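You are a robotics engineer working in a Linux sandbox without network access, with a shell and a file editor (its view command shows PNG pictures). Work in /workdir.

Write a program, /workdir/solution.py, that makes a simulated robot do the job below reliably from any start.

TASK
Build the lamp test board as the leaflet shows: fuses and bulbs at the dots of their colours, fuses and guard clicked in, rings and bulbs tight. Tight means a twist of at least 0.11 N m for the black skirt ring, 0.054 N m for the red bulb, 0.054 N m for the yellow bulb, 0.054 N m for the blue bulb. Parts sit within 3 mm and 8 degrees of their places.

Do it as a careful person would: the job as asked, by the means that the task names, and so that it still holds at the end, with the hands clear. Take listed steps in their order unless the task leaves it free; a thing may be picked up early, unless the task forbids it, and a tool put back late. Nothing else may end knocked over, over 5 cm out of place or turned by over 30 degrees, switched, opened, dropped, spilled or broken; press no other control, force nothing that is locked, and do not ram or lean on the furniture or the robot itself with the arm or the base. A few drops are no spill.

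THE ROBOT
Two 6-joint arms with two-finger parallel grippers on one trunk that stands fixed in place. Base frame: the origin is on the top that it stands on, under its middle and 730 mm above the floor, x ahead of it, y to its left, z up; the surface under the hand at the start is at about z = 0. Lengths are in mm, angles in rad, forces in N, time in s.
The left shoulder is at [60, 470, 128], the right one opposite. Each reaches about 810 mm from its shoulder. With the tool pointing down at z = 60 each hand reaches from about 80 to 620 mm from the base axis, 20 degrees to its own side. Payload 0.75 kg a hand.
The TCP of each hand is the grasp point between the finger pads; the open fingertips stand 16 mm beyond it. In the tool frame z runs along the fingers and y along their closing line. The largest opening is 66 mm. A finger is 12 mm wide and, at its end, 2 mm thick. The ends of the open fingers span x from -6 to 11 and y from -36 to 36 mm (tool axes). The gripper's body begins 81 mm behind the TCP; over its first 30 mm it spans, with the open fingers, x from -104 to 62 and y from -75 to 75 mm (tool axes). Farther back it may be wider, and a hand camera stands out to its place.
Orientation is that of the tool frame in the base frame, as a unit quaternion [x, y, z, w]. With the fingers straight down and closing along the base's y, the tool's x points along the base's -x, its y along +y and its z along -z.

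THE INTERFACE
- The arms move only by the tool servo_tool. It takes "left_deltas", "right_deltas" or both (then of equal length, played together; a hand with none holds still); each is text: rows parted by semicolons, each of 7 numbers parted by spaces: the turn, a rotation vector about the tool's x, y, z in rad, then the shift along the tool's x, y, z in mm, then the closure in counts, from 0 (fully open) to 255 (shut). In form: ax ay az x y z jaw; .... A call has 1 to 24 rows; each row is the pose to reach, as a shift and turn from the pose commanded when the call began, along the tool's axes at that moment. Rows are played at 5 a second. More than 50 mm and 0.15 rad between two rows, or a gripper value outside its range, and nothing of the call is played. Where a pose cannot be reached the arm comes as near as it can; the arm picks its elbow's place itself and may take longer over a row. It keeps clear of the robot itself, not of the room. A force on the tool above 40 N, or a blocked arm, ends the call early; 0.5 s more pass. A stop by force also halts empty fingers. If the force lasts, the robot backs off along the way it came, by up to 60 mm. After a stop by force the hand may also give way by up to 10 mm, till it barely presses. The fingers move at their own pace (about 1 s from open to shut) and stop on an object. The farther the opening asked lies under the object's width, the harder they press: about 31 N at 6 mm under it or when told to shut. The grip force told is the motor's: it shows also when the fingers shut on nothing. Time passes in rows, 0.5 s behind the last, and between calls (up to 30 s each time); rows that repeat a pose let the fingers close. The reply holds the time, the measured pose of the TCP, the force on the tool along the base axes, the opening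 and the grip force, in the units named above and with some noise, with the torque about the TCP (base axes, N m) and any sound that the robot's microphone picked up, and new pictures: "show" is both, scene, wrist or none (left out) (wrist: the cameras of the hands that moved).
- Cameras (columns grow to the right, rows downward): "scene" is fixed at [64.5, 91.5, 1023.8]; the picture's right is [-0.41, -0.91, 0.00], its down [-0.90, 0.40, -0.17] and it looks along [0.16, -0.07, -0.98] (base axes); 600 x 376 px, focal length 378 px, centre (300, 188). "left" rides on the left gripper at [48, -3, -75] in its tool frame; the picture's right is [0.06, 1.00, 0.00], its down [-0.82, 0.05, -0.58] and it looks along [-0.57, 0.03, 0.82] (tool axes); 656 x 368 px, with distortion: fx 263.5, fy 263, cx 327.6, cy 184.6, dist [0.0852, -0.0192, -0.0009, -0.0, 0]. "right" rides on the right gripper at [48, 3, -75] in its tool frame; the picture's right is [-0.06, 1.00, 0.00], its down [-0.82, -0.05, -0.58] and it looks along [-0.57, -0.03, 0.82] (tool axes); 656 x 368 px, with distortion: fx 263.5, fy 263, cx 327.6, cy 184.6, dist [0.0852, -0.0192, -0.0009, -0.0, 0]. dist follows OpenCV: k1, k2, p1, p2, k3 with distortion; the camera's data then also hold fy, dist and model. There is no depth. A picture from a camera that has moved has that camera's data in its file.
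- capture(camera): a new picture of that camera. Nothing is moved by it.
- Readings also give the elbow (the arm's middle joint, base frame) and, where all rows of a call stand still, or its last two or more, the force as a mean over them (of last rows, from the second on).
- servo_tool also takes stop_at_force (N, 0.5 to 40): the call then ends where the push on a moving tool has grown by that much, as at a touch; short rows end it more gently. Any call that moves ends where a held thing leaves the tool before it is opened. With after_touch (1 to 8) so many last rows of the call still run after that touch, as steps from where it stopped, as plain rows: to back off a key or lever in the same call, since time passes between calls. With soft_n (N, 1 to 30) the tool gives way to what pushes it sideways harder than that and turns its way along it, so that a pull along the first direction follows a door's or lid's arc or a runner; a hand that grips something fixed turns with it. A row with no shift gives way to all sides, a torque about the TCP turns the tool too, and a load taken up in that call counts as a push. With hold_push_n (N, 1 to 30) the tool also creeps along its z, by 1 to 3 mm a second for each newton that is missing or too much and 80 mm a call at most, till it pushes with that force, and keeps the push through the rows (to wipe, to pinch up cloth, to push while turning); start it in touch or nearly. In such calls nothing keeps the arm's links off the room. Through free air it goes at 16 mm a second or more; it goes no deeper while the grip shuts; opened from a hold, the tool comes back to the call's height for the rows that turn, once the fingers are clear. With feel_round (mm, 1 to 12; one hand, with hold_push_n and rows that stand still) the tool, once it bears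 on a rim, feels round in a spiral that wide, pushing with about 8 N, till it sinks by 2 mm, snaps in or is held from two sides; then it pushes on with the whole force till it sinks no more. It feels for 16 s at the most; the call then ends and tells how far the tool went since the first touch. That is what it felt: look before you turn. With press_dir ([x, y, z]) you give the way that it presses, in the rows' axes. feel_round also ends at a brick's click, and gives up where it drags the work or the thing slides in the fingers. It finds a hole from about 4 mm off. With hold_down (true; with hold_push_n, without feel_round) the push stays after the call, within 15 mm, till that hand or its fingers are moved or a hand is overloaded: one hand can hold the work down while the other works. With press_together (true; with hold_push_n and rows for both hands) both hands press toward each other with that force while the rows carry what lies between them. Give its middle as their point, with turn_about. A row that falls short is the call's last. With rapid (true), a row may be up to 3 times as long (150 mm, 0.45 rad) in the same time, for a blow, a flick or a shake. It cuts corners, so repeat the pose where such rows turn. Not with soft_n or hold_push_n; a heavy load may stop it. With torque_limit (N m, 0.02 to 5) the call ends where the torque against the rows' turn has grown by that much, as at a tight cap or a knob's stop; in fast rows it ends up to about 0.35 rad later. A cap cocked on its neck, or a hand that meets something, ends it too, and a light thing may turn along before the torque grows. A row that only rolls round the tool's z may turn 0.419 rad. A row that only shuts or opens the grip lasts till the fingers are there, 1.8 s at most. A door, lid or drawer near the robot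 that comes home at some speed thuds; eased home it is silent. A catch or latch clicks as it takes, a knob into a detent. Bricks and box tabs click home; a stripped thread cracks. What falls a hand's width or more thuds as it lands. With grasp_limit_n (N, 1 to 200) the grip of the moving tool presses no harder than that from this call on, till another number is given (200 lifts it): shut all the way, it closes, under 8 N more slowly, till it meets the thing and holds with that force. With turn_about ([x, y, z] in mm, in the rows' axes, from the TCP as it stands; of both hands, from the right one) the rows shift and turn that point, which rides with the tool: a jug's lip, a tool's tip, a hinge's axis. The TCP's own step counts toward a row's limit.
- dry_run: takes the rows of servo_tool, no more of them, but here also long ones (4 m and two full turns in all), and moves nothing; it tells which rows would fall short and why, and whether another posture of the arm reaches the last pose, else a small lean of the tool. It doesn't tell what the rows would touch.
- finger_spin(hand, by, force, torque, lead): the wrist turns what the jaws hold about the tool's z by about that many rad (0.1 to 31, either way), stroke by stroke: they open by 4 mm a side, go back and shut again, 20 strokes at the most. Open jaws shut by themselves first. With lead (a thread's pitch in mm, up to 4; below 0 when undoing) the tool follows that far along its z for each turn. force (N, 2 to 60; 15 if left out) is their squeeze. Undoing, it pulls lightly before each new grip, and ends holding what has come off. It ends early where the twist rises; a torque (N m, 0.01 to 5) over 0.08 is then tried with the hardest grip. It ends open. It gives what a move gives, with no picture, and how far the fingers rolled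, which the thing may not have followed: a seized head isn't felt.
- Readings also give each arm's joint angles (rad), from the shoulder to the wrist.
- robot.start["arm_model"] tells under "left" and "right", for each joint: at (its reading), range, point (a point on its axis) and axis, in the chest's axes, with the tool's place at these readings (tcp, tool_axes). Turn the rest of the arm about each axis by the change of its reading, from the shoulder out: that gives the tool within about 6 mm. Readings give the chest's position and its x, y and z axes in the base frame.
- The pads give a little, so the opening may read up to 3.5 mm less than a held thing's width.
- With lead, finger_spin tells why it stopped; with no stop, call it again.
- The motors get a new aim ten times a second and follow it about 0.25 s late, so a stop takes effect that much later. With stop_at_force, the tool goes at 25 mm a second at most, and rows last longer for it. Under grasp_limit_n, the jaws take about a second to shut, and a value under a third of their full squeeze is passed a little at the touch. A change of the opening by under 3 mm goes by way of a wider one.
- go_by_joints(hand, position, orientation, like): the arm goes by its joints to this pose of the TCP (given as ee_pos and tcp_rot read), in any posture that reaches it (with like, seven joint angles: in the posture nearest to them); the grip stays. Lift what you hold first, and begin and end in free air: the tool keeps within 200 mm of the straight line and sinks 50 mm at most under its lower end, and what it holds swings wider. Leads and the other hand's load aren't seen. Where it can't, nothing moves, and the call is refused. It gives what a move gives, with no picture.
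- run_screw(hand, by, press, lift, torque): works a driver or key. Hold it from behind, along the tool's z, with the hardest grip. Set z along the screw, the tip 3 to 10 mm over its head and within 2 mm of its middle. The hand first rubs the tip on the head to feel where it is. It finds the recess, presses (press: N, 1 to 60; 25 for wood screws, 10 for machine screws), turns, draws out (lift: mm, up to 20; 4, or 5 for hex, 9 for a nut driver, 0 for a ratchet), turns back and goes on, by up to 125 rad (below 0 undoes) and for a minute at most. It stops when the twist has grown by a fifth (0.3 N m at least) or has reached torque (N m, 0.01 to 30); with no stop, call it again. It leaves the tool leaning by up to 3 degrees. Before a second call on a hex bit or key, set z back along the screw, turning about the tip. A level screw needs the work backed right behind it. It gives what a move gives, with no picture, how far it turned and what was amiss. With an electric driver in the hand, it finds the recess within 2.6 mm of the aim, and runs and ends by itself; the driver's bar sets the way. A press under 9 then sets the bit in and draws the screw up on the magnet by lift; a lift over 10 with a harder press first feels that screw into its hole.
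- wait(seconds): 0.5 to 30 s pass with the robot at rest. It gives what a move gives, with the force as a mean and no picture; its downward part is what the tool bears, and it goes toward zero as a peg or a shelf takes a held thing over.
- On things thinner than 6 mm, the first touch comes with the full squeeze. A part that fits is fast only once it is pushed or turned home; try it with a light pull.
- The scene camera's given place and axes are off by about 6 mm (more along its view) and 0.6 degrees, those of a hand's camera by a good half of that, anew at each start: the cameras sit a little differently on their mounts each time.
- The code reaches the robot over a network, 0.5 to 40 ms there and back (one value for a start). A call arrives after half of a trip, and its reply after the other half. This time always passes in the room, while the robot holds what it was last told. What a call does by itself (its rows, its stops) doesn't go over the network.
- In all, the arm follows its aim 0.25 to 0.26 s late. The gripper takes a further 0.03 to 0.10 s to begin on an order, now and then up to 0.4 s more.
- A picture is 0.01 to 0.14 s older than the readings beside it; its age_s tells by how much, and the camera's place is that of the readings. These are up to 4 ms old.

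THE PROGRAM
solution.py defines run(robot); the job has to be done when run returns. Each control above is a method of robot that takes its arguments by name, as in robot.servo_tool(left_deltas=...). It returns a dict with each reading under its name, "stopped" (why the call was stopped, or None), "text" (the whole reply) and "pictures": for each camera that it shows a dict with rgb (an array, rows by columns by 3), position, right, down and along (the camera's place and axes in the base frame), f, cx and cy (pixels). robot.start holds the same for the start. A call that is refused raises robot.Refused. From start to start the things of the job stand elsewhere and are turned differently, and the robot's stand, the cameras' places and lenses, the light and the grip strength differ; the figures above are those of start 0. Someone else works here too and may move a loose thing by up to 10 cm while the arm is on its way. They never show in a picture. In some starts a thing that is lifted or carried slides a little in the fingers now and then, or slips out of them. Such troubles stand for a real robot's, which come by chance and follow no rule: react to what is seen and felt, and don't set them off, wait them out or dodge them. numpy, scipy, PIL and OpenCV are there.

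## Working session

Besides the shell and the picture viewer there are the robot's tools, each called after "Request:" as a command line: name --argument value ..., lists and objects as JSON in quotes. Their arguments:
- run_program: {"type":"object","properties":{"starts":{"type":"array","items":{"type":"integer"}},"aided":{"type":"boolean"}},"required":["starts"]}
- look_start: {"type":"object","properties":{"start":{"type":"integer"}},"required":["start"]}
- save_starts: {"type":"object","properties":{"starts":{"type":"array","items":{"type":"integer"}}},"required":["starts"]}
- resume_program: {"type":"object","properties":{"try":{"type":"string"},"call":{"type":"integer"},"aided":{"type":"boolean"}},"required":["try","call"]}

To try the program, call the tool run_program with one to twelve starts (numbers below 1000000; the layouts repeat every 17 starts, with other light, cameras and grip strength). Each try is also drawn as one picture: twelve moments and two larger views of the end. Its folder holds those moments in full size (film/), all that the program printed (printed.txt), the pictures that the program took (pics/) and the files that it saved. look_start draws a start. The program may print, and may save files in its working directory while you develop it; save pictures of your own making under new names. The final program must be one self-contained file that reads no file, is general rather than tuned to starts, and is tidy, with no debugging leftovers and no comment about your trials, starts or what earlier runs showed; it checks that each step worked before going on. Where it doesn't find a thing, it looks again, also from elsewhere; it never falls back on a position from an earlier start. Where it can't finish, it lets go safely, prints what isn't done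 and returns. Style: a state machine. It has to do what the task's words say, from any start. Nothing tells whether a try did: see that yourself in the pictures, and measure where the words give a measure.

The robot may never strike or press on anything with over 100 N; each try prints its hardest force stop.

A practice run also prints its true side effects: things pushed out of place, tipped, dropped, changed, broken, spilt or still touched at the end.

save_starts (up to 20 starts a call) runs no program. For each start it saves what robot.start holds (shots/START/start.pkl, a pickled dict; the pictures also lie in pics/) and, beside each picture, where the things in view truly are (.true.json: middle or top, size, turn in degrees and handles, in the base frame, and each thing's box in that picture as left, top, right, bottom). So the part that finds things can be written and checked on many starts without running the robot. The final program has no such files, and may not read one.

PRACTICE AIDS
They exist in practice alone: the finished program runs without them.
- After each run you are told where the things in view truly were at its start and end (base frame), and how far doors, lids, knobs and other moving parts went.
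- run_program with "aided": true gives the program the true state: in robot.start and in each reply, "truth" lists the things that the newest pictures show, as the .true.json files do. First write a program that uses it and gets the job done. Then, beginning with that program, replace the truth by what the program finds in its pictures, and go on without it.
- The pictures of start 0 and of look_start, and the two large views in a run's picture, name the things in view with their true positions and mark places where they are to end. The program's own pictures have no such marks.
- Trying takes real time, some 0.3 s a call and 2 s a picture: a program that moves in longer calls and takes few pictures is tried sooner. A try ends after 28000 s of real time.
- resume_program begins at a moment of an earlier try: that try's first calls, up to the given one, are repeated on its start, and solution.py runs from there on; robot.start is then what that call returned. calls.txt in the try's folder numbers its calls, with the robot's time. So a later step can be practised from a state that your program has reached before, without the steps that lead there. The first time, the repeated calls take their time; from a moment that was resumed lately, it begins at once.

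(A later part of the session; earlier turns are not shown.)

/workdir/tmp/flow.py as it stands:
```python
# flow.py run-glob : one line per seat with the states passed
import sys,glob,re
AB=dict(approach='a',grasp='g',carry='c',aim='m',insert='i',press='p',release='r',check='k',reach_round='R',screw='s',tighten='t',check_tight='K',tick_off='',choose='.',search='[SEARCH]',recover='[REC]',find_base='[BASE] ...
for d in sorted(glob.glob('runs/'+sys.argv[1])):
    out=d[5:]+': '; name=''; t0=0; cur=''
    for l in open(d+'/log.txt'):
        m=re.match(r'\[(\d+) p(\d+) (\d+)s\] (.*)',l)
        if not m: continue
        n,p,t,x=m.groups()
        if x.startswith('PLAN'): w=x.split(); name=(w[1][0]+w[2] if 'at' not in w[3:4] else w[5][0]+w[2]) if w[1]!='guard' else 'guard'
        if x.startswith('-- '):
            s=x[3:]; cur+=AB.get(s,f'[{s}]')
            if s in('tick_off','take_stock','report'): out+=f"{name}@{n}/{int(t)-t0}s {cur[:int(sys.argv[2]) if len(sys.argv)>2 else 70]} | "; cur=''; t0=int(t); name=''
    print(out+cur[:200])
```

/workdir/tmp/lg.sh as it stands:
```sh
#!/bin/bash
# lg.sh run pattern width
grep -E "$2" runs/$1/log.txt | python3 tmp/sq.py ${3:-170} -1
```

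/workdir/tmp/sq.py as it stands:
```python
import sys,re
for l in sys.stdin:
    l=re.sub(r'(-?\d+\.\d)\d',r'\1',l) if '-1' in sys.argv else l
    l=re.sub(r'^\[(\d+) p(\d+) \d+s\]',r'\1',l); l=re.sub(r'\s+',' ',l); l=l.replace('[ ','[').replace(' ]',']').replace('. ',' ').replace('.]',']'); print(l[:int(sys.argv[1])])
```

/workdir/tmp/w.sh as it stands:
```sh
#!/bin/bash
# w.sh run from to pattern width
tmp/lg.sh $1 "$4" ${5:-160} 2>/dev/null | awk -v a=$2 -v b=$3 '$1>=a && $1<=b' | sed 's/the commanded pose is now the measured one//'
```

Request:
run_program --starts '[51,54,55,58,60,61,62,63,64,65,66,67]' --aided true

```text
start 51: the program ran to its end; ended at 935 s after 602 calls; force stops 0; side effects: tb shell2 is still touched; picture: runs/021_start51/film.png
truly, at the start (base frame, mm): wooden lamp base middle [242.0, -43.0, 17.0], turned -84.0 degrees; cream holder foot middle [93.0, 14.0, 12.0], turned 65.0 degrees; brass lamp shell middle [175.0, -272.0, 13.0], turned 10.0 degrees; cream holder foot middle [194.0, 200.0, 12.0], turned 99.0 degrees; brass lamp shell middle [252.0, -369.0, 13.0], turned -98.0 degrees; cream holder foot middle [369.0, 265.0, 12.0], turned 67.0 degrees; brass lamp shell middle [511.0, -286.0, 13.0], turned 2.0 degrees; black skirt ring middle [65.0, -196.0, 14.0], turned 43.0 degrees; red bulb middle [408.0, 33.0, 41.0], turned -106.0 degrees; red fuse middle [367.0, -224.0, 9.0], turned -162.0 degrees; black skirt ring middle [268.0, -254.0, 14.0], turned -113.0 degrees; yellow bulb middle [391.0, -24.0, 41.0], turned -106.0 degrees; yellow fuse middle [370.0, -116.0, 14.0], turned -88.0 degrees; black skirt ring middle [341.0, -320.0, 14.0], turned 104.0 degrees; blue bulb middle [424.0, 91.0, 41.0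], turned -106.0 degrees; blue fuse middle [371.0, -166.0, 14.0], turned -88.0 degrees
truly, at the end (base frame, mm): wooden lamp base middle [242.0, -43.0, 17.0], turned -84.0 degrees; cream holder foot middle [275.0, -136.0, 31.0], turned 96.0 degrees; brass lamp shell middle [175.0, -272.0, 13.0], turned 10.0 degrees; cream holder foot middle [266.0, -41.0, 31.0], turned 96.0 degrees; brass lamp shell middle [275.0, -136.0, 40.0], turned -86.0 degrees; cream holder foot middle [256.0, 54.0, 31.0], turned 96.0 degrees; brass lamp shell middle [272.0, -136.0, 78.0], turned 97.0 degrees; black skirt ring middle [65.0, -196.0, 14.0], turned 43.0 degrees; red bulb middle [408.0, 33.0, 41.0], turned -106.0 degrees; red fuse middle [195.0, 2.0, 31.0], turned 96.0 degrees; black skirt ring middle [268.0, -254.0, 14.0], turned -113.0 degrees; yellow bulb middle [391.0, -24.0, 41.0], turned -106.0 degrees; yellow fuse middle [200.0, -47.0, 31.0], turned -84.0 degrees; black skirt ring middle [341.0, -320.0, 14.0], turned 104.0 degrees; blue bulb middle [424.0, 91.0, 41.0], turned -106.0 degrees; blue fuse middle [205.0, -97.0, 31.0], turned -84.0 degrees
py", line 2325, in guarded
    try: f(spy)
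         ~^^^^^
  File "solution.py", line 2386, in main
    job=Job(robot); prepare(job); job.run()
                                  ~~~~~~~^^
  File "solution.py", line 1779, in run
    on_state(self, state)
    ~~~~~~~~^^^^^^^^^^^^^
  File "solution.py", line 2396, in on_state
    if SPY.clock>1900 or SPY.clock-on_state.t>420: raise RuntimeError('time')
                                                   ^^^^^^^^^^^^^^^^^^^^^^^^^^
RuntimeError: time

start 54: the program did not end by itself; ended at 166 s after 78 calls; force stops 0; side effects: tb yellow fuse is still touched; picture: runs/021_start54/film.png
truly, at the start (base frame, mm): wooden lamp base middle [292.0, 89.0, 17.0], turned -93.0 degrees; cream holder foot middle [231.0, 358.0, 12.0], turned 122.0 degrees; brass lamp shell middle [161.0, 16.0, 13.0], turned 13.0 degrees; cream holder foot middle [157.0, 222.0, 12.0], turned 171.0 degrees; brass lamp shell middle [163.0, -73.0, 13.0], turned -178.0 degrees; cream holder foot middle [428.0, 374.0, 12.0], turned -62.0 degrees; brass lamp shell middle [350.0, -196.0, 13.0], turned 49.0 degrees; black skirt ring middle [265.0, -132.0, 14.0], turned 14.0 degrees; red bulb middle [461.0, 194.0, 41.0], turned -80.0 degrees; red fuse middle [424.0, -63.0, 14.0], turned -82.0 degrees; black skirt ring middle [345.0, -131.0, 14.0], turned -89.0 degrees; yellow bulb middle [472.0, 135.0, 41.0], turned -80.0 degrees; yellow fuse middle [410.0, 36.0, 14.0], turned -82.0 degrees; black skirt ring middle [416.0, -140.0, 14.0], turned -83.0 degrees; blue bulb middle [451.0, 253.0, 41.0], turned -80.0 degrees; blue fuse middle [417.0, -13.0, 14.0], turned -82.0 degrees
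truly, at the end (base frame, mm): wooden lamp base middle [293.0, 89.0, 17.0], turned -93.0 degrees; cream holder foot middle [231.0, 358.0, 12.0], turned 122.0 degrees; brass lamp shell middle [161.0, 16.0, 13.0], turned 13.0 degrees; cream holder foot middle [157.0, 222.0, 12.0], turned 171.0 degrees; brass lamp shell middle [163.0, -73.0, 13.0], turned -178.0 degrees; cream holder foot middle [428.0, 374.0, 12.0], turned -62.0 degrees; brass lamp shell middle [350.0, -196.0, 13.0], turned 49.0 degrees; black skirt ring middle [265.0, -132.0, 14.0], turned 14.0 degrees; red bulb middle [461.0, 194.0, 41.0], turned -80.0 degrees; red fuse middle [424.0, -63.0, 14.0], turned -82.0 degrees; black skirt ring middle [345.0, -131.0, 14.0], turned -89.0 degrees; yellow bulb middle [472.0, 135.0, 41.0], turned -80.0 degrees; yellow fuse middle [251.0, 91.0, 31.0], turned -93.0 degrees; black skirt ring middle [416.0, -140.0, 14.0], turned -83.0 degrees; blue bulb middle [451.0, 253.0, 41.0], turned -80.0 degrees; blue fuse middle [417.0, -13.0, 14.0], turned -82.0 degrees

start 55: the program ran to its end; ended at 1001 s after 510 calls; force stops 0; side effects: none; picture: runs/021_start55/film.png
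truly, at the start (base frame, mm): wooden lamp base middle [305.0, 70.0, 17.0], turned -90.0 degrees; cream holder foot middle [482.0, 328.0, 12.0], turned -69.0 degrees; brass lamp shell middle [134.0, 5.0, 13.0], turned -162.0 degrees; cream holder foot middle [500.0, 115.0, 12.0], turned -88.0 degrees; brass lamp shell middle [188.0, -173.0, 13.0], turned 120.0 degrees; cream holder foot middle [353.0, 267.0, 12.0], turned -76.0 degrees; brass lamp shell middle [189.0, -24.0, 13.0], turned 165.0 degrees; black skirt ring middle [62.0, -92.0, 14.0], turned -94.0 degrees; red bulb middle [436.0, 167.0, 41.0], turned -92.0 degrees; red fuse middle [402.0, -59.0, 14.0], turned -92.0 degrees; black skirt ring middle [330.0, -156.0, 14.0], turned 6.0 degrees; yellow bulb middle [434.0, 107.0, 41.0], turned -92.0 degrees; yellow fuse middle [404.0, 41.0, 14.0], turned -92.0 degrees; black skirt ring middle [413.0, -172.0, 14.0], turned -100.0 degrees; blue bulb middle [438.0, 227.0, 41.0], turned -92.0 degrees; blue fuse middle [403.0, -9.0, 14.0], turned -92.0 degrees
truly, at the end (base frame, mm): wooden lamp base middle [304.0, 69.0, 17.0], turned -89.0 degrees; cream holder foot middle [327.0, 164.0, 31.0], turned -89.0 degrees; brass lamp shell middle [326.0, 164.0, 40.0], turned -89.0 degrees; cream holder foot middle [329.0, -27.0, 31.0], turned -89.0 degrees; brass lamp shell middle [328.0, -27.0, 40.0], turned 89.0 degrees; cream holder foot middle [328.0, 69.0, 31.0], turned -89.0 degrees; brass lamp shell middle [327.0, 70.0, 40.0], turned -88.0 degrees; black skirt ring middle [62.0, -92.0, 14.0], turned -94.0 degrees; red bulb middle [436.0, 167.0, 41.0], turned -92.0 degrees; red fuse middle [262.0, 117.0, 32.0], turned -89.0 degrees; yellow bulb middle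 [434.0, 107.0, 41.0], turned -92.0 degrees; yellow fuse middle [262.0, 67.0, 31.0], turned -89.0 degrees; blue bulb middle [438.0, 227.0, 41.0], turned -92.0 degrees; blue fuse middle [263.0, 18.0, 31.0], turned -89.0 degrees; clear fuse guard middle [262.0, 68.0, 30.0], turned -90.0 degrees; grey back box middle [400.0, -510.0, 13.0], turned -90.0 degrees
py", line 2325, in guarded
    try: f(spy)
         ~^^^^^
  File "solution.py", line 2386, in main
    job=Job(robot); prepare(job); job.run()
                                  ~~~~~~~^^
  File "solution.py", line 1779, in run
    on_state(self, state)
    ~~~~~~~~^^^^^^^^^^^^^
  File "solution.py", line 2396, in on_state
    if SPY.clock>1900 or SPY.clock-on_state.t>420: raise RuntimeError('time')
                                                   ^^^^^^^^^^^^^^^^^^^^^^^^^^
RuntimeError: time

start 58: the program ran to its end; ended at 1737 s after 998 calls; force stops 0; side effects: none; picture: runs/021_start58/film.png
truly, at the start (base frame, mm): wooden lamp base middle [103.0, 227.0, 17.0], turned -70.0 degrees; cream holder foot middle [208.0, -17.0, 12.0], turned 120.0 degrees; brass lamp shell middle [218.0, -240.0, 13.0], turned 133.0 degrees; cream holder foot middle [299.0, 301.0, 12.0], turned -177.0 degrees; brass lamp shell middle [214.0, -126.0, 13.0], turned -40.0 degrees; cream holder foot middle [403.0, 296.0, 12.0], turned 143.0 degrees; brass lamp shell middle [413.0, -318.0, 13.0], turned 158.0 degrees; black skirt ring middle [305.0, -305.0, 14.0], turned -14.0 degrees; red bulb middle [360.0, 87.0, 41.0], turned -71.0 degrees; red fuse middle [278.0, -162.0, 14.0], turned -120.0 degrees; black skirt ring middle [340.0, -232.0, 14.0], turned -102.0 degrees; yellow bulb middle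 [380.0, 31.0, 41.0], turned -71.0 degrees; yellow fuse middle [340.0, -55.0, 12.0], turned 70.0 degrees; black skirt ring middle [487.0, -281.0, 14.0], turned -2.0 degrees; blue bulb middle [337.0, 208.0, 20.0], turned 12.0 degrees; blue fuse middle [304.0, -119.0, 14.0], turned -120.0 degrees
truly, at the end (base frame, mm): wooden lamp base middle [204.0, 185.0, 17.0], turned -69.0 degrees; cream holder foot middle [260.0, 104.0, 31.0], turned 109.0 degrees; brass lamp shell middle [193.0, 283.0, 40.0], turned 106.0 degrees; cream holder foot middle [193.0, 283.0, 31.0], turned 110.0 degrees; brass lamp shell middle [227.0, 194.0, 40.0], turned -74.0 degrees; cream holder foot middle [227.0, 193.0, 31.0], turned 109.0 degrees; black skirt ring middle [260.0, 104.0, 43.0], turned 13.0 degrees; red bulb middle [193.0, 283.0, 66.0], turned 153.0 degrees; red fuse middle [147.0, 217.0, 31.0], turned -69.0 degrees; black skirt ring middle [227.0, 193.0, 43.0], turned -57.0 degrees; yellow bulb middle [227.0, 194.0, 66.0], turned 112.0 degrees; yellow fuse middle [165.0, 170.0, 31.0], turned 111.0 degrees; black skirt ring middle [193.0, 283.0, 43.0], turned 61.0 degrees; blue bulb middle [260.0, 104.0, 66.0], turned 99.0 degrees; blue fuse middle [182.0, 124.0, 32.0], turned -69.0 degrees; clear fuse guard middle [165.0, 170.0, 30.0], turned -69.0 degrees
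The lamp test board is built.

start 60: the program ran to its end; ended at 1062 s after 706 calls; force stops 0; side effects: tb skirt1 is still touched; picture: runs/021_start60/film.png
truly, at the start (base frame, mm): wooden lamp base middle [305.0, 70.0, 17.0], turned -90.0 degrees; cream holder foot middle [221.0, 380.0, 12.0], turned 25.0 degrees; brass lamp shell middle [175.0, 60.0, 13.0], turned 115.0 degrees; cream holder foot middle [184.0, 168.0, 12.0], turned -158.0 degrees; brass lamp shell middle [157.0, -30.0, 13.0], turned -53.0 degrees; cream holder foot middle [311.0, 344.0, 12.0], turned 86.0 degrees; brass lamp shell middle [124.0, -93.0, 13.0], turned 40.0 degrees; black skirt ring middle [259.0, -175.0, 14.0], turned -65.0 degrees; red bulb middle [479.0, 166.0, 41.0], turned -88.0 degrees; red fuse middle [417.0, -69.0, 14.0], turned -92.0 degrees; black skirt ring middle [335.0, -154.0, 14.0], turned -73.0 degrees; yellow bulb middle [481.0, 106.0, 41.0], turned -88.0 degrees; yellow fuse middle [398.0, 37.0, 5.0], turned 101.0 degrees; black skirt ring middle [401.0, -144.0, 14.0], turned -93.0 degrees; blue bulb middle [378.0, 404.0, 37.0], turned 93.0 degrees; blue fuse middle [418.0, -19.0, 14.0], turned -92.0 degrees
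truly, at the end (base frame, mm): wooden lamp base middle [306.0, 70.0, 17.0], turned -90.0 degrees; cream holder foot middle [329.0, 166.0, 31.0], turned 90.0 degrees; brass lamp shell middle [328.0, 166.0, 40.0], turned 90.0 degrees; cream holder foot middle [330.0, -24.0, 31.0], turned -89.0 degrees; brass lamp shell middle [330.0, 69.0, 40.0], turned 90.0 degrees; cream holder foot middle [330.0, 69.0, 31.0], turned 90.0 degrees; brass lamp shell middle [330.0, -25.0, 40.0], turned -90.0 degrees; black skirt ring middle [330.0, -25.0, 47.0], turned -61.0 degrees; red bulb middle [479.0, 166.0, 41.0], turned -88.0 degrees; red fuse middle [263.0, 120.0, 31.0], turned -90.0 degrees; black skirt ring middle [329.0, -26.0, 76.0], turned -75.0 degrees; yellow bulb middle [481.0, 106.0, 41.0], turned -88.0 degrees; yellow fuse middle [264.0, 69.0, 31.0], turned -90.0 degrees; blue bulb middle [378.0, 404.0, 37.0], turned 93.0 degrees; blue fuse middle [264.0, 19.0, 31.0], turned -90.0 degrees; clear fuse guard middle [264.0, 70.0, 30.0], turned 90.0 degrees
py", line 2325, in guarded
    try: f(spy)
         ~^^^^^
  File "solution.py", line 2386, in main
    job=Job(robot); prepare(job); job.run()
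                                  ~~~~~~~^^
  File "solution.py", line 1779, in run
    on_state(self, state)
    ~~~~~~~~^^^^^^^^^^^^^
  File "solution.py", line 2396, in on_state
    if SPY.clock>1900 or SPY.clock-on_state.t>420: raise RuntimeError('time')
                                                   ^^^^^^^^^^^^^^^^^^^^^^^^^^
RuntimeError: time

start 61: the program ran to its end; ended at 1468 s after 853 calls; force stops 0; side effects: none; picture: runs/021_start61/film.png
truly, at the start (base frame, mm): wooden lamp base middle [289.0, -15.0, 17.0], turned -90.0 degrees; cream holder foot middle [432.0, 267.0, 12.0], turned 18.0 degrees; brass lamp shell middle [170.0, -99.0, 13.0], turned -125.0 degrees; cream holder foot middle [315.0, 196.0, 12.0], turned -44.0 degrees; brass lamp shell middle [470.0, -261.0, 13.0], turned 56.0 degrees; cream holder foot middle [252.0, 315.0, 12.0], turned -117.0 degrees; brass lamp shell middle [489.0, 104.0, 13.0], turned 116.0 degrees; black skirt ring middle [88.0, -211.0, 14.0], turned -116.0 degrees; red bulb middle [421.0, 65.0, 41.0], turned -92.0 degrees; red fuse middle [416.0, -201.0, 14.0], turned -92.0 degrees; black skirt ring middle [288.0, -279.0, 14.0], turned -62.0 degrees; yellow bulb middle [419.0, 5.0, 41.0], turned -92.0 degrees; yellow fuse middle [419.0, -101.0, 14.0], turned -92.0 degrees; black skirt ring middle [396.0, -301.0, 14.0], turned 0.0 degrees; blue bulb middle [423.0, 125.0, 41.0], turned -92.0 degrees; blue fuse middle [418.0, -151.0, 14.0], turned -92.0 degrees
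truly, at the end (base frame, mm): wooden lamp base middle [290.0, -15.0, 17.0], turned -91.0 degrees; cream holder foot middle [314.0, -16.0, 31.0], turned -92.0 degrees; cream holder foot middle [313.0, -111.0, 31.0], turned -92.0 degrees; brass lamp shell middle [313.0, -110.0, 40.0], turned 87.0 degrees; cream holder foot middle [315.0, 80.0, 31.0], turned -92.0 degrees; brass lamp shell middle [314.0, 80.0, 40.0], turned 86.0 degrees; black skirt ring middle [315.0, 80.0, 43.0], turned 152.0 degrees; red bulb middle [314.0, 80.0, 66.0], turned 87.0 degrees; red fuse middle [248.0, 36.0, 31.0], turned -91.0 degrees; black skirt ring middle [314.0, -16.0, 43.0], turned -42.0 degrees; yellow bulb middle [314.0, -16.0, 66.0], turned 87.0 degrees; yellow fuse middle [248.0, -15.0, 31.0], turned -91.0 degrees; black skirt ring middle [313.0, -111.0, 43.0], turned 39.0 degrees; blue bulb middle [313.0, -110.0, 66.0], turned 37.0 degrees; blue fuse middle [247.0, -65.0, 31.0], turned -91.0 degrees; clear fuse guard middle [248.0, -15.0, 30.0], turned -91.0 degrees
The lamp test board is built.

start 62: the program ran to its end; ended at 1216 s after 703 calls; force stops 0; side effects: none; picture: runs/021_start62/film.png
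truly, at the start (base frame, mm): wooden lamp base middle [248.0, -1.0, 17.0], turned -89.0 degrees; cream holder foot middle [397.0, 356.0, 12.0], turned 151.0 degrees; brass lamp shell middle [122.0, -49.0, 13.0], turned 68.0 degrees; cream holder foot middle [262.0, 262.0, 12.0], turned 87.0 degrees; brass lamp shell middle [461.0, -261.0, 13.0], turned -43.0 degrees; cream holder foot middle [207.0, 396.0, 12.0], turned 55.0 degrees; brass lamp shell middle [358.0, -266.0, 13.0], turned -115.0 degrees; black skirt ring middle [31.0, -97.0, 14.0], turned -95.0 degrees; red bulb middle [385.0, 171.0, 41.0], turned -104.0 degrees; red fuse middle [362.0, -118.0, 14.0], turned -87.0 degrees; black skirt ring middle [268.0, -232.0, 14.0], turned 114.0 degrees; yellow bulb middle [370.0, 113.0, 41.0], turned -104.0 degrees; yellow fuse middle [420.0, -42.0, 5.0], turned 107.0 degrees; black skirt ring middle [438.0, -193.0, 14.0], turned -88.0 degrees; blue bulb middle [409.0, 270.0, 37.0], turned 93.0 degrees; blue fuse middle [360.0, -68.0, 14.0], turned -87.0 degrees
truly, at the end (base frame, mm): wooden lamp base middle [249.0, -2.0, 17.0], turned -89.0 degrees; cream holder foot middle [273.0, -2.0, 31.0], turned 90.0 degrees; cream holder foot middle [275.0, -96.0, 31.0], turned 90.0 degrees; cream holder foot middle [271.0, 93.0, 31.0], turned 90.0 degrees; brass lamp shell middle [275.0, -96.0, 40.0], turned -93.0 degrees; black skirt ring middle [271.0, 93.0, 43.0], turned -126.0 degrees; red bulb middle [271.0, 93.0, 66.0], turned 76.0 degrees; red fuse middle [206.0, 48.0, 31.0], turned -89.0 degrees; black skirt ring middle [275.0, -96.0, 43.0], turned 127.0 degrees; yellow bulb middle [273.0, -2.0, 66.0], turned 62.0 degrees; yellow fuse middle [207.0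, -2.0, 31.0], turned 91.0 degrees; black skirt ring middle [273.0, -2.0, 43.0], turned -74.0 degrees; blue bulb middle [275.0, -96.0, 66.0], turned -132.0 degrees; blue fuse middle [208.0, -52.0, 31.0], turned -89.0 degrees; clear fuse guard middle [207.0, -3.0, 30.0], turned -89.0 degrees; grey dimmer module middle [285.0, -380.0, 14.0], turned -90.0 degrees
The lamp test board is built.

start 63: the program ran to its end; ended at 1232 s after 724 calls; force stops 0; side effects: none; picture: runs/021_start63/film.png
truly, at the start (base frame, mm): wooden lamp base middle [243.0, 89.0, 17.0], turned 51.0 degrees; cream holder foot middle [207.0, 310.0, 12.0], turned 79.0 degrees; brass lamp shell middle [162.0, -250.0, 13.0], turned 177.0 degrees; cream holder foot middle [385.0, 349.0, 12.0], turned 76.0 degrees; brass lamp shell middle [521.0, -252.0, 13.0], turned -22.0 degrees; cream holder foot middle [505.0, 302.0, 12.0], turned 59.0 degrees; brass lamp shell middle [436.0, -220.0, 13.0], turned 154.0 degrees; black skirt ring middle [174.0, -169.0, 14.0], turned 8.0 degrees; red bulb middle [466.0, 142.0, 41.0], turned -98.0 degrees; red fuse middle [434.0, -133.0, 14.0], turned -93.0 degrees; black skirt ring middle [276.0, -255.0, 14.0], turned -100.0 degrees; yellow bulb middle [458.0, 82.0, 41.0], turned -98.0 degrees; yellow fuse middle [440.0, -33.0, 14.0], turned -93.0 degrees; black skirt ring middle [339.0, -147.0, 14.0], turned -134.0 degrees; blue bulb middle [475.0, 201.0, 41.0], turned -98.0 degrees; blue fuse middle [437.0, -83.0, 14.0], turned -93.0 degrees
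truly, at the end (base frame, mm): wooden lamp base middle [242.0, 88.0, 17.0], turned 51.0 degrees; cream holder foot middle [224.0, 103.0, 31.0], turned 49.0 degrees; brass lamp shell middle [224.0, 102.0, 40.0], turned 50.0 degrees; cream holder foot middle [284.0, 177.0, 31.0], turned 51.0 degrees; brass lamp shell middle [164.0, 28.0, 40.0], turned 52.0 degrees; cream holder foot middle [164.0, 28.0, 31.0], turned 51.0 degrees; brass lamp shell middle [283.0, 177.0, 40.0], turned -126.0 degrees; black skirt ring middle [224.0, 103.0, 43.0], turned 29.0 degrees; red bulb middle [466.0, 142.0, 41.0], turned -98.0 degrees; red fuse middle [244.0, 23.0, 31.0], turned -129.0 degrees; black skirt ring middle [164.0, 28.0, 43.0], turned -63.0 degrees; yellow bulb middle [458.0, 82.0, 41.0], turned -98.0 degrees; yellow fuse middle [275.0, 61.0, 31.0], turned -129.0 degrees; black skirt ring middle [284.0, 177.0, 47.0], turned -94.0 degrees; blue bulb middle [475.0, 201.0, 41.0], turned -98.0 degrees; blue fuse middle [306.0, 100.0, 31.0], turned -129.0 degrees
py", line 2325, in guarded
    try: f(spy)
         ~^^^^^
  File "solution.py", line 2386, in main
    job=Job(robot); prepare(job); job.run()
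                                  ~~~~~~~^^
  File "solution.py", line 1779, in run
    on_state(self, state)
    ~~~~~~~~^^^^^^^^^^^^^
  File "solution.py", line 2396, in on_state
    if SPY.clock>1900 or SPY.clock-on_state.t>420: raise RuntimeError('time')
                                                   ^^^^^^^^^^^^^^^^^^^^^^^^^^
RuntimeError: time

start 64: the program ran to its end; ended at 1576 s after 890 calls; force stops 0; side effects: none; picture: runs/021_start64/film.png
truly, at the start (base frame, mm): wooden lamp base middle [157.0, 62.0, 17.0], turned -96.0 degrees; cream holder foot middle [-2.0, 247.0, 12.0], turned 55.0 degrees; brass lamp shell middle [371.0, -202.0, 13.0], turned -44.0 degrees; cream holder foot middle [346.0, 334.0, 12.0], turned 82.0 degrees; brass lamp shell middle [133.0, -265.0, 13.0], turned -138.0 degrees; cream holder foot middle [204.0, 322.0, 12.0], turned -140.0 degrees; brass lamp shell middle [282.0, -191.0, 13.0], turned 140.0 degrees; black skirt ring middle [65.0, -211.0, 14.0], turned 96.0 degrees; red bulb middle [295.0, 145.0, 41.0], turned -91.0 degrees; red fuse middle [271.0, -113.0, 14.0], turned -88.0 degrees; black skirt ring middle [137.0, -197.0, 14.0], turned 75.0 degrees; yellow bulb middle [294.0, 85.0, 41.0], turned -91.0 degrees; yellow fuse middle [289.0, 15.0, 5.0], turned -101.0 degrees; black skirt ring middle [202.0, -245.0, 14.0], turned -88.0 degrees; blue bulb middle [300.0, 250.0, 37.0], turned 81.0 degrees; blue fuse middle [270.0, -63.0, 14.0], turned -88.0 degrees
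truly, at the end (base frame, mm): wooden lamp base middle [158.0, 64.0, 17.0], turned -96.0 degrees; cream holder foot middle [172.0, -32.0, 31.0], turned -97.0 degrees; cream holder foot middle [192.0, 156.0, 31.0], turned 83.0 degrees; cream holder foot middle [182.0, 61.0, 31.0], turned -97.0 degrees; black skirt ring middle [182.0, 61.0, 43.0], turned 73.0 degrees; red bulb middle [192.0, 155.0, 66.0], turned 64.0 degrees; red fuse middle [121.0, 118.0, 31.0], turned -96.0 degrees; black skirt ring middle [192.0, 156.0, 43.0], turned 45.0 degrees; yellow bulb middle [182.0, 61.0, 66.0], turned 81.0 degrees; yellow fuse middle [116.0, 68.0, 31.0], turned -96.0 degrees; black skirt ring middle [172.0, -32.0, 43.0], turned -82.0 degrees; blue bulb middle [173.0, -33.0, 66.0], turned -125.0 degrees; blue fuse middle [111.0, 19.0, 31.0], turned -96.0 degrees; clear fuse guard middle [116.0, 68.0, 30.0], turned -96.0 degrees; black grid middle [340.0, -450.0, 15.0], turned -90.0 degrees; switch bar leaflet middle [486.0, -560.0, 133.0], turned -90.0 degrees
The lamp test board is built.

start 65: the program ran to its end; ended at 719 s after 423 calls; force stops 0; side effects: none; picture: runs/021_start65/film.png
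truly, at the start (base frame, mm): wooden lamp base middle [262.0, 68.0, 17.0], turned -95.0 degrees; cream holder foot middle [252.0, 440.0, 12.0], turned -116.0 degrees; brass lamp shell middle [119.0, 55.0, 13.0], turned -135.0 degrees; cream holder foot middle [293.0, 298.0, 12.0], turned 121.0 degrees; brass lamp shell middle [83.0, -187.0, 13.0], turned -91.0 degrees; cream holder foot middle [51.0, 255.0, 12.0], turned -32.0 degrees; brass lamp shell middle [436.0, -151.0, 13.0], turned -17.0 degrees; black skirt ring middle [190.0, -146.0, 14.0], turned -121.0 degrees; red bulb middle [425.0, 160.0, 41.0], turned -81.0 degrees; red fuse middle [370.0, -75.0, 14.0], turned -90.0 degrees; black skirt ring middle [294.0, -156.0, 14.0], turned 97.0 degrees; yellow bulb middle [434.0, 101.0, 41.0], turned -81.0 degrees; yellow fuse middle [370.0, 25.0, 14.0], turned -90.0 degrees; black skirt ring middle [366.0, -176.0, 14.0], turned -89.0 degrees; blue bulb middle [435.0, 315.0, 37.0], turned 116.0 degrees; blue fuse middle [370.0, -25.0, 14.0], turned -90.0 degrees
truly, at the end (base frame, mm): wooden lamp base middle [229.0, 55.0, 17.0], turned -93.0 degrees; cream holder foot middle [252.0, 440.0, 12.0], turned -116.0 degrees; brass lamp shell middle [119.0, 55.0, 13.0], turned -135.0 degrees; cream holder foot middle [293.0, 298.0, 12.0], turned 121.0 degrees; brass lamp shell middle [83.0, -187.0, 13.0], turned -91.0 degrees; cream holder foot middle [51.0, 255.0, 12.0], turned -32.0 degrees; brass lamp shell middle [436.0, -151.0, 13.0], turned -17.0 degrees; black skirt ring middle [190.0, -146.0, 14.0], turned -121.0 degrees; red bulb middle [425.0, 160.0, 41.0], turned -81.0 degrees; red fuse middle [190.0, 107.0, 31.0], turned -93.0 degrees; black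 skirt ring middle [294.0, -156.0, 14.0], turned 97.0 degrees; yellow bulb middle [434.0, 101.0, 41.0], turned -81.0 degrees; yellow fuse middle [187.0, 56.0, 31.0], turned -93.0 degrees; black skirt ring middle [366.0, -176.0, 14.0], turned -89.0 degrees; blue bulb middle [435.0, 315.0, 37.0], turned 116.0 degrees; blue fuse middle [170.0, 15.0, 24.0], turned 87.0 degrees
py", line 2325, in guarded
    try: f(spy)
         ~^^^^^
  File "solution.py", line 2386, in main
    job=Job(robot); prepare(job); job.run()
                                  ~~~~~~~^^
  File "solution.py", line 1779, in run
    on_state(self, state)
    ~~~~~~~~^^^^^^^^^^^^^
  File "solution.py", line 2396, in on_state
    if SPY.clock>1900 or SPY.clock-on_state.t>420: raise RuntimeError('time')
                                                   ^^^^^^^^^^^^^^^^^^^^^^^^^^
RuntimeError: time

start 66: the program ran to its end; ended at 1196 s after 674 calls; force stops 0; side effects: none; picture: runs/021_start66/film.png
truly, at the start (base frame, mm): wooden lamp base middle [252.0, 142.0, 17.0], turned -89.0 degrees; cream holder foot middle [352.0, 373.0, 12.0], turned 110.0 degrees; brass lamp shell middle [80.0, -62.0, 13.0], turned -44.0 degrees; cream holder foot middle [67.0, 244.0, 12.0], turned -165.0 degrees; brass lamp shell middle [127.0, 64.0, 13.0], turned 139.0 degrees; cream holder foot middle [334.0, 499.0, 12.0], turned 162.0 degrees; brass lamp shell middle [473.0, -142.0, 13.0], turned -121.0 degrees; black skirt ring middle [154.0, -140.0, 14.0], turned 178.0 degrees; red bulb middle [432.0, 217.0, 41.0], turned -83.0 degrees; red fuse middle [378.0, -14.0, 14.0], turned -92.0 degrees; black skirt ring middle [253.0, -118.0, 14.0], turned -96.0 degrees; yellow bulb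 middle [439.0, 157.0, 41.0], turned -83.0 degrees; yellow fuse middle [352.0, 179.0, 5.0], turned 109.0 degrees; black skirt ring middle [329.0, -156.0, 14.0], turned -120.0 degrees; blue bulb middle [424.0, 276.0, 41.0], turned -83.0 degrees; blue fuse middle [379.0, 36.0, 14.0], turned -92.0 degrees
truly, at the end (base frame, mm): wooden lamp base middle [253.0, 141.0, 17.0], turned -89.0 degrees; cream holder foot middle [276.0, 141.0, 31.0], turned 89.0 degrees; cream holder foot middle [278.0, 46.0, 31.0], turned -89.0 degrees; brass lamp shell middle [275.0, 237.0, 40.0], turned -93.0 degrees; cream holder foot middle [275.0, 237.0, 31.0], turned 89.0 degrees; brass lamp shell middle [279.0, 46.0, 40.0], turned -94.0 degrees; black skirt ring middle [276.0, 141.0, 43.0], turned -167.0 degrees; red bulb middle [275.0, 237.0, 66.0], turned 98.0 degrees; red fuse middle [210.0, 190.0, 31.0], turned -89.0 degrees; black skirt ring middle [275.0, 237.0, 43.0], turned -83.0 degrees; yellow bulb middle [276.0, 142.0, 66.0], turned 65.0 degrees; yellow fuse middle [211.0, 140.0, 31.0], turned 91.0 degrees; black skirt ring middle [278.0, 46.0, 43.0], turned -112.0 degrees; blue bulb middle [279.0, 46.0, 66.0], turned 64.0 degrees; blue fuse middle [211.0, 91.0, 31.0], turned -89.0 degrees; clear fuse guard middle [211.0, 141.0, 30.0], turned -89.0 degrees
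The lamp test board is built.

start 67: the program ran to its end; ended at 1347 s after 766 calls; force stops 0; side effects: none; picture: runs/021_start67/film.png
truly, at the start (base frame, mm): wooden lamp base middle [307.0, 59.0, 17.0], turned -87.0 degrees; cream holder foot middle [436.0, 418.0, 12.0], turned 57.0 degrees; brass lamp shell middle [169.0, 137.0, 13.0], turned -84.0 degrees; cream holder foot middle [500.0, 207.0, 12.0], turned -95.0 degrees; brass lamp shell middle [76.0, -241.0, 13.0], turned 88.0 degrees; cream holder foot middle [323.0, 363.0, 12.0], turned 178.0 degrees; brass lamp shell middle [378.0, -219.0, 13.0], turned 152.0 degrees; black skirt ring middle [222.0, -172.0, 14.0], turned 157.0 degrees; red bulb middle [423.0, 222.0, 41.0], turned -89.0 degrees; red fuse middle [443.0, -41.0, 14.0], turned -85.0 degrees; black skirt ring middle [303.0, -136.0, 14.0], turned -100.0 degrees; yellow bulb middle [424.0, 162.0, 41.0], turned -89.0 degrees; yellow fuse middle [435.0, 59.0, 14.0], turned -85.0 degrees; black skirt ring middle [432.0, -119.0, 14.0], turned -88.0 degrees; blue bulb middle [422.0, 282.0, 41.0], turned -89.0 degrees; blue fuse middle [439.0, 9.0, 14.0], turned -85.0 degrees
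truly, at the end (base frame, mm): wooden lamp base middle [309.0, 63.0, 17.0], turned -86.0 degrees; cream holder foot middle [327.0, 160.0, 31.0], turned 92.0 degrees; cream holder foot middle [339.0, -30.0, 31.0], turned -87.0 degrees; brass lamp shell middle [340.0, -30.0, 40.0], turned 89.0 degrees; cream holder foot middle [333.0, 64.0, 31.0], turned 92.0 degrees; black skirt ring middle [339.0, -30.0, 43.0], turned 158.0 degrees; red bulb middle [327.0, 159.0, 66.0], turned 107.0 degrees; red fuse middle [264.0, 110.0, 32.0], turned -86.0 degrees; black skirt ring middle [333.0, 64.0, 43.0], turned -89.0 degrees; yellow bulb middle [333.0, 64.0, 66.0], turned 78.0 degrees; yellow fuse middle [267.0, 59.0, 31.0], turned -86.0 degrees; black skirt ring middle [327.0, 160.0, 43.0], turned -19.0 degrees; blue bulb middle [340.0, -30.0, 66.0], turned 60.0 degrees; blue fuse middle [270.0, 10.0, 32.0], turned -86.0 degrees; clear fuse guard middle [267.0, 60.0, 30.0], turned -86.0 degrees; grey back box middle [400.0, -510.0, 13.0], turned -90.0 degrees
The lamp test board is built.
```

```bash
cd /workdir; python3 tmp/flow.py '021*' | sed -E 's/[a-z]+@[0-9]+\/[0-9]+s \.agcmi(p?)rk(Rs+tK)? \|//g; s/\[size_up\]/Z/g; s/  +/ /g' | cut -c1-900; tail -5 runs/021_start54/log.txt | cut -c1-200; cat runs/021_start54/printed.txt | tail; tail -3 runs/021_start54/calls.txt; ls runs/021_start54
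```

```text
021_start51: @57/110s [survey][take_stock] | bfuse@103/102s [tow_base].ag[REC][go_on].a.a[SEARCH].agcmiprk | yfuse@139/50s .agcmimiprk | rfuse@194/87s .ag[REC][go_on].agcmir.agcmiprk | yfoot@300/49s .a[SEARCH].agcmirk | .agcmimirk.agcmimimimimimimi[BACK]cmir.agcmimimimimimimi[BACK]cmir.agcmimimimimimim
021_start54: @57/112s [survey][take_stock] | [tow_base].agcmi
021_start55: @57/112s [survey][take_stock] | yfuse@85/64s [tow_base].agcmiprk | rfuse@191/117s .agcmimimimimiprk[TAMP]k | .agcmirk.a[SEARCH].a[SEARCH].[SEARCH].a[SEARCH].a[SEARCH].[SEARCH].a[SEARCH].[SEARCH].a[SEARCH].[SEARCH].[SEARCH].
021_start58: @52/102s [survey][take_stock] | bfuse@112/108s [tow_base][BASE][go_on][tow_base].agcmiprk[TAMP]k | rfuse@164/69s .agcmir.agcmiprk | yfuse@264/162s .[SEARCH].a.[SEARCH].a.[SEARCH].ag[REC][go_on].ag[REC][go_on].agcmir.a | guard@321/91s .agcmir.agcmiprk | yfoot@349/44s .a[SEARCH].agcmirk | rshell@451/88s .agcmir.agcmirk | bring@585/118s .agcmirkRsssttK | rring@671/148s .agcmir.agcmirkRssstK | yring@758/148s .agcmir.agcmirkRssstK | rbulb@819/113s .Z.agcmirkRsstK | ybulb@879/119s .Z.agcmirkRssttK | bbulb@997/250s .Z.agcm[BASE][go_on][BACK]cmir.Z.agcmirkRsstK | @998/3s .[finish][report] | 
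021_start60: @57/111s [survey][take_stock] | bfuse@89/74s [tow_base].agcmimiprk | yfuse@142/80s .ag[REC][go_on].agcmiprk | rfuse@180/55s .agcmiprk[TAMP]k | .agcmimirk.agcmimimimimimimi[BACK]cmir.agcmimimimimimimi[BACK]cmir.agcmimimimimimimi[BACK]cmir.agcmimimim
021_start61: @57/110s [survey][take_stock] | bfuse@81/64s [tow_base].agcmiprk | yfuse@119/50s .agcmimiprk | yfoot@236/50s .agcmimirk | bfoot@285/80s .agcmir.agcmirk | yring@494/114s .agcmirkRsssttK | rring@619/196s .agcmirkRs[REC][go_on]kRs[REC][go_on]kRssstK | rbulb@681/116s .Z.agcmirkRssttK | ybulb@756/148s .Z.agcmirkRssttK | bbulb@852/186s .Z.agcmir.Z.agcmirkRsstK | @853/4s .[finish][report] | 
021_start62: @57/109s [survey][take_stock] | bfuse@83/63s [tow_base].agcmiprk | rfuse@111/32s .agcmimiprk | rfoot@199/35s .a.agcmirk | rbulb@574/108s .Z.agcmirkRsstK | ybulb@633/115s .Z.agcmirkRsstK | bbulb@702/133s .Z.agcmirkRsstK | @703/4s .[finish][report] | 
021_start63: @57/111s [survey][take_stock] | rfuse@79/59s [tow_base].agcmiprk | yfuse@106/37s .agcmimiprk | bfuse@140/49s .agcmimiprk | bshell@346/80s .agcmir.agcmirk | .agcmir.agcmimimimimimimi[BACK]cmir.a[SEARCH].[SEARCH].agcmimimimimimimirkRs
021_start64: @58/117s [survey][take_stock] | bfuse@84/68s [tow_base].agcmiprk | rfuse@149/51s .agcmimiprk | rshell@467/276s .a.a.a.agcmir.a.a.a.a.a.a.a.a.a.a.a[REC][go_on].agcmir.a[SEARCH].a.a.a | rring@661/124s .a.a.agcmirkRssstK | ybulb@723/115s .Z.agcmirkRsstK | rbulb@781/108s .Z.agcmirkRsstK | bbulb@889/202s .Z.agcmirkRss[start_over]kRsttttttK | @890/5s .[finish][report] | 
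021_start65: @57/113s [survey][take_stock] | yfuse@109/98s [tow_base].agcm[BASE][go_on][BACK]cmir.agcmiprk | rfuse@164/86s .agc[REC][SEARCH].agcmimiprk | .ag[REC][go_on].ag[REC][go_on].ag[REC][go_on].ag[REC][go_on].ag[REC][go_on].ag[REC][go_on].ag[REC][go_on].ag[REC][go_on].agcmimimimiprk.ag[REC][go_on].ag
021_start66: @58/115s [survey][take_stock] | yfuse@80/56s [tow_base].agcmiprk | rbulb@553/110s .Z.agcmirkRsstK | bbulb@614/117s .Z.agcmirkRsstK | ybulb@673/117s .Z.agcmirkRsstK | @674/4s .[finish][report] | 
021_start67: @57/111s [survey][take_stock] | yfuse@81/57s [tow_base].agcmiprk | rfuse@143/53s .agcmimiprk | yfoot@206/54s .a[SEARCH].agcmirk | rring@567/150s .agcmir.agcmirkRssstK | rbulb@629/111s .Z.agcmirkRsstK | ybulb@692/125s .Z.agcmirkRsstK | bbulb@765/145s .Z.agcmirkRsstK | @766/5s .[finish][report] | 
[69 p28 156s]   held 0.89 0.89 0 [ 0.26  1.12 -0.15] [ 0.   -0.3   0.37] handle [ 2.08 -0.12 11.76]
[69 p28 156s]   board 0.98 135 [-0.33 -0.1  -0.16] [-1.68  0.34 -0.98] [0.12 0.07 0.22]
[69 p28 156s] -- insert
[73 p28 161s]   lined [ 0.57 -0.43 11.51] w 8.50 32.20 F [-2.7  4.7 -0.7] tw -0.10 lead [ 3.  0. -0.  1. -3. -9.] [-0.07 -0.59  0.  ]
[76 p28 164s]   > servo_tool heard: snap
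76 164.1 s servo_tool
77 165.1 s servo_tool
78 166.1 s servo_tool
calls.txt
film
film.png
log.txt
pics
printed.txt
solution.py
state_57_choose.pkz
```

```bash
cd /workdir && tmp/w.sh 021_start51 300 385 'PLAN|RESULT|sunk|board|again' 210 | head -24; echo; tmp/lg.sh 021_start60 'PLAN.*ring|RESULT.*ring' 200 | head -4
```

```text
300 board 1.0 112 [-0.1 0.0 0.3] [1.1 2.0 0.1] [0.1 0.1 0.2] 
300 RESULT cream foot at the yellow dot 0.9 [0.3 0.2 0.2] [0.2 0.3 0.0] base 242,-43 -84 | foot 1,24 z19-43 y180 t0 
300 PLAN brass shell at the blue dot 0.0 right True [252.1 -367.2 0.5 -0.1 -0.1 -97] [273.2 -132.5 27 0 0 -83] [2 0 33 155.9 -90 0] 
312 board 0.9 100 [0.9 -0.9 0.0] [0.5 -0.2 -3.1] [0.1 0.1 0.2] 
321 sunk [1.2 2.3 -0.6] w 27.9 30.2 F [-1.9 -3.2 14.3] tw -0.0 lead [6 23 9 -2 -7 5] 
322 again [-0.8 0.7 -1.8] [-5.0 -3.7 0.0] base 242,-43 -84 | foot 95,23 z19-43 y180 t0 | shell 94,24 z27-57 y-2 t6 
325 board 0.9 111 [0.1 -0.1 0.0] [0.5 -0.9 0.1] [0.1 0.1 0.2] 
333 sunk [0.5 1.1 0.2] w 27.8 30.2 F [-0.3 -3.1 14.1] tw 0.0 lead [3 24 7 0 -3 -0] 
337 board 0.9 115 [-0.1 0.0 0.1] [-0.8 -0.2 -0.2] [0.1 0.1 0.2] 
337 RESULT brass shell at the blue dot 0.6 [-1.0 -0.2 -3.0] [-1.5 -1.7 -0.0] base 242,-43 -84 | foot 95,23 z19-43 y180 t0 | shell 94,23 z27-52 y-3 t0 
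339 board 1.0 149 [0.1 0.7 0.7] [0.2 -1.0 3.0] [0.1 0.1 0.3] 
339 RESULT brass shell at the blue dot 0.6 [-0.4 -0.4 -3.3] [0.7 -0.9 0.0] base 242,-43 -84 | foot 95,23 z19-43 y180 t0 | shell 94,23 z27-52 y-3 t0 
342 board 1.0 90 [-0.5 -1 0.1] [-0.0 -0.5 -1.7] [0.1 0.1 0.4] 
342 RESULT brass shell at the blue dot 0.7 [-0.9 0.6 -3.2] [0.0 -0.4 0.0] base 242,-43 -84 | foot 95,23 z19-43 y180 t0 | shell 94,23 z27-52 y-3 t0 
344 board 0.9 126 [0.2 0.6 0.1] [0.5 -0.5 -0.8] [0.1 0.1 0.3] 
344 RESULT brass shell at the blue dot 0.6 [-0.5 0.4 -3.2] [-0.5 -0.8 -0] base 242,-43 -84 | foot 95,23 z19-43 y180 t0 | shell 94,23 z27-52 y-3 t0 
344 PLAN brass shell at the blue dot 0.0 right True [509.9 -279.9 -0.4 0.1 -0 -178.2] [272.8 -133.4 27 0 0 -83.1] [2 0 33 155.9 -90 0] 
370 board 0.9 113 [0.1 -0.2 0.1] [0.5 -0.2 -1.0] [0.1 0.1 0.2] 
377 sunk [1.0 1.9 23.6] w 27.8 29.9 F [-1.9 -4 15.3] tw -0.0 lead [2 24 9 0 -1 6] 
380 board 0.9 112 [-0.1 -0.1 0.1] [0.1 0.1 0.0] [0.1 0.1 0.2] 
385 sunk [-0.3 0.3 22.9] w 27.8 30.4 F [-1.8 -3.4 13.2] tw -0.0 lead [1 23 8 -2 2 4] 

375 PLAN black ring at the blue dot 0.0 right True [254.4 -175.5 -0.2 0.2 0.1 60] [326.4 -28.2 33 0 0 59.7] [0.5 0 28 0 180 0] 
417 RESULT black ring at the blue dot 0.8 [-0.5 1.2 3.0] [0.1 -0.0 0] base 305,70 -90 | foot 95,25 z19-43 y0 t0 | shell 95,26 z26-56 y-1 t7 | ring 94,26 z37-64 y23 t0 
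419 RESULT black ring at the blue dot 0.9 [-0.6 0.5 2.9] [-0.5 -0.5 0.0] base 305,70 -90 | foot 95,25 z19-43 y0 t0 | shell 95,26 z26-56 y-1 t7 | ring 94,26 z37-64 y23 t0 
422 RESULT black ring at the blue dot 0.9 [-0.9 0.8 3.4] [-0.3 0.1 -0] base 305,70 -90 | foot 95,25 z19-43 y0 t0 | shell 95,26 z26-56 y-1 t7 | ring 94,26 z37-64 y23 t0 
```

View /workdir/runs/021_start54/film.png

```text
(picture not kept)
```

```bash
cd /workdir && free -m; cat /sys/fs/cgroup/memory.max /sys/fs/cgroup/memory.events /sys/fs/cgroup/memory.peak 2>&1 | tr '\n' ' '; cat /sys/fs/cgroup/memory/memory.{limit_in_bytes,max_usage_in_bytes,oom_control} 2>&1 | tr '\n' ' '; df -h /workdir | tail -1; du -sh runs; grep -h ' real ' runs/021*/log.txt | tr '\n' ';'
```

```text
               total        used        free      shared  buff/cache   available
Mem:            3984         362        3528          13         321        3621
Swap:              0           0           0
cat: /sys/fs/cgroup/memory.max: No such file or directory cat: /sys/fs/cgroup/memory.events: No such file or directory cat: /sys/fs/cgroup/memory.peak: No such file or directory 9223372036854771712 4009570304 oom_kill_disable 0 under_oom 0 oom_kill 0 /dev/vda        252G  3.8G   78G   5% /
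2.1G	runs
[602 p90 935s] real 2140.09 cpu 111.32;[510 p117 1001s] real 1966.38 cpu 194.50;[998 p131 1736s] real 2962.31 cpu 125.07;[706 p104 1062s] real 2238.92 cpu 114.06;[853 p108 1468s] real 2708.64 cpu 117.64;[703 p98 1216s] real 2485.59 cpu 112.31;[724 p123 1232s] real 2378.70 cpu 118.59;[890 p107 1576s] real 2914.22 cpu 170.65;[423 p58 719s] real 1577.13 cpu 117.95;[674 p100 1196s] real 2512.31 cpu 115.73;[766 p106 1347s] real 2656.25 cpu 123.22;
```

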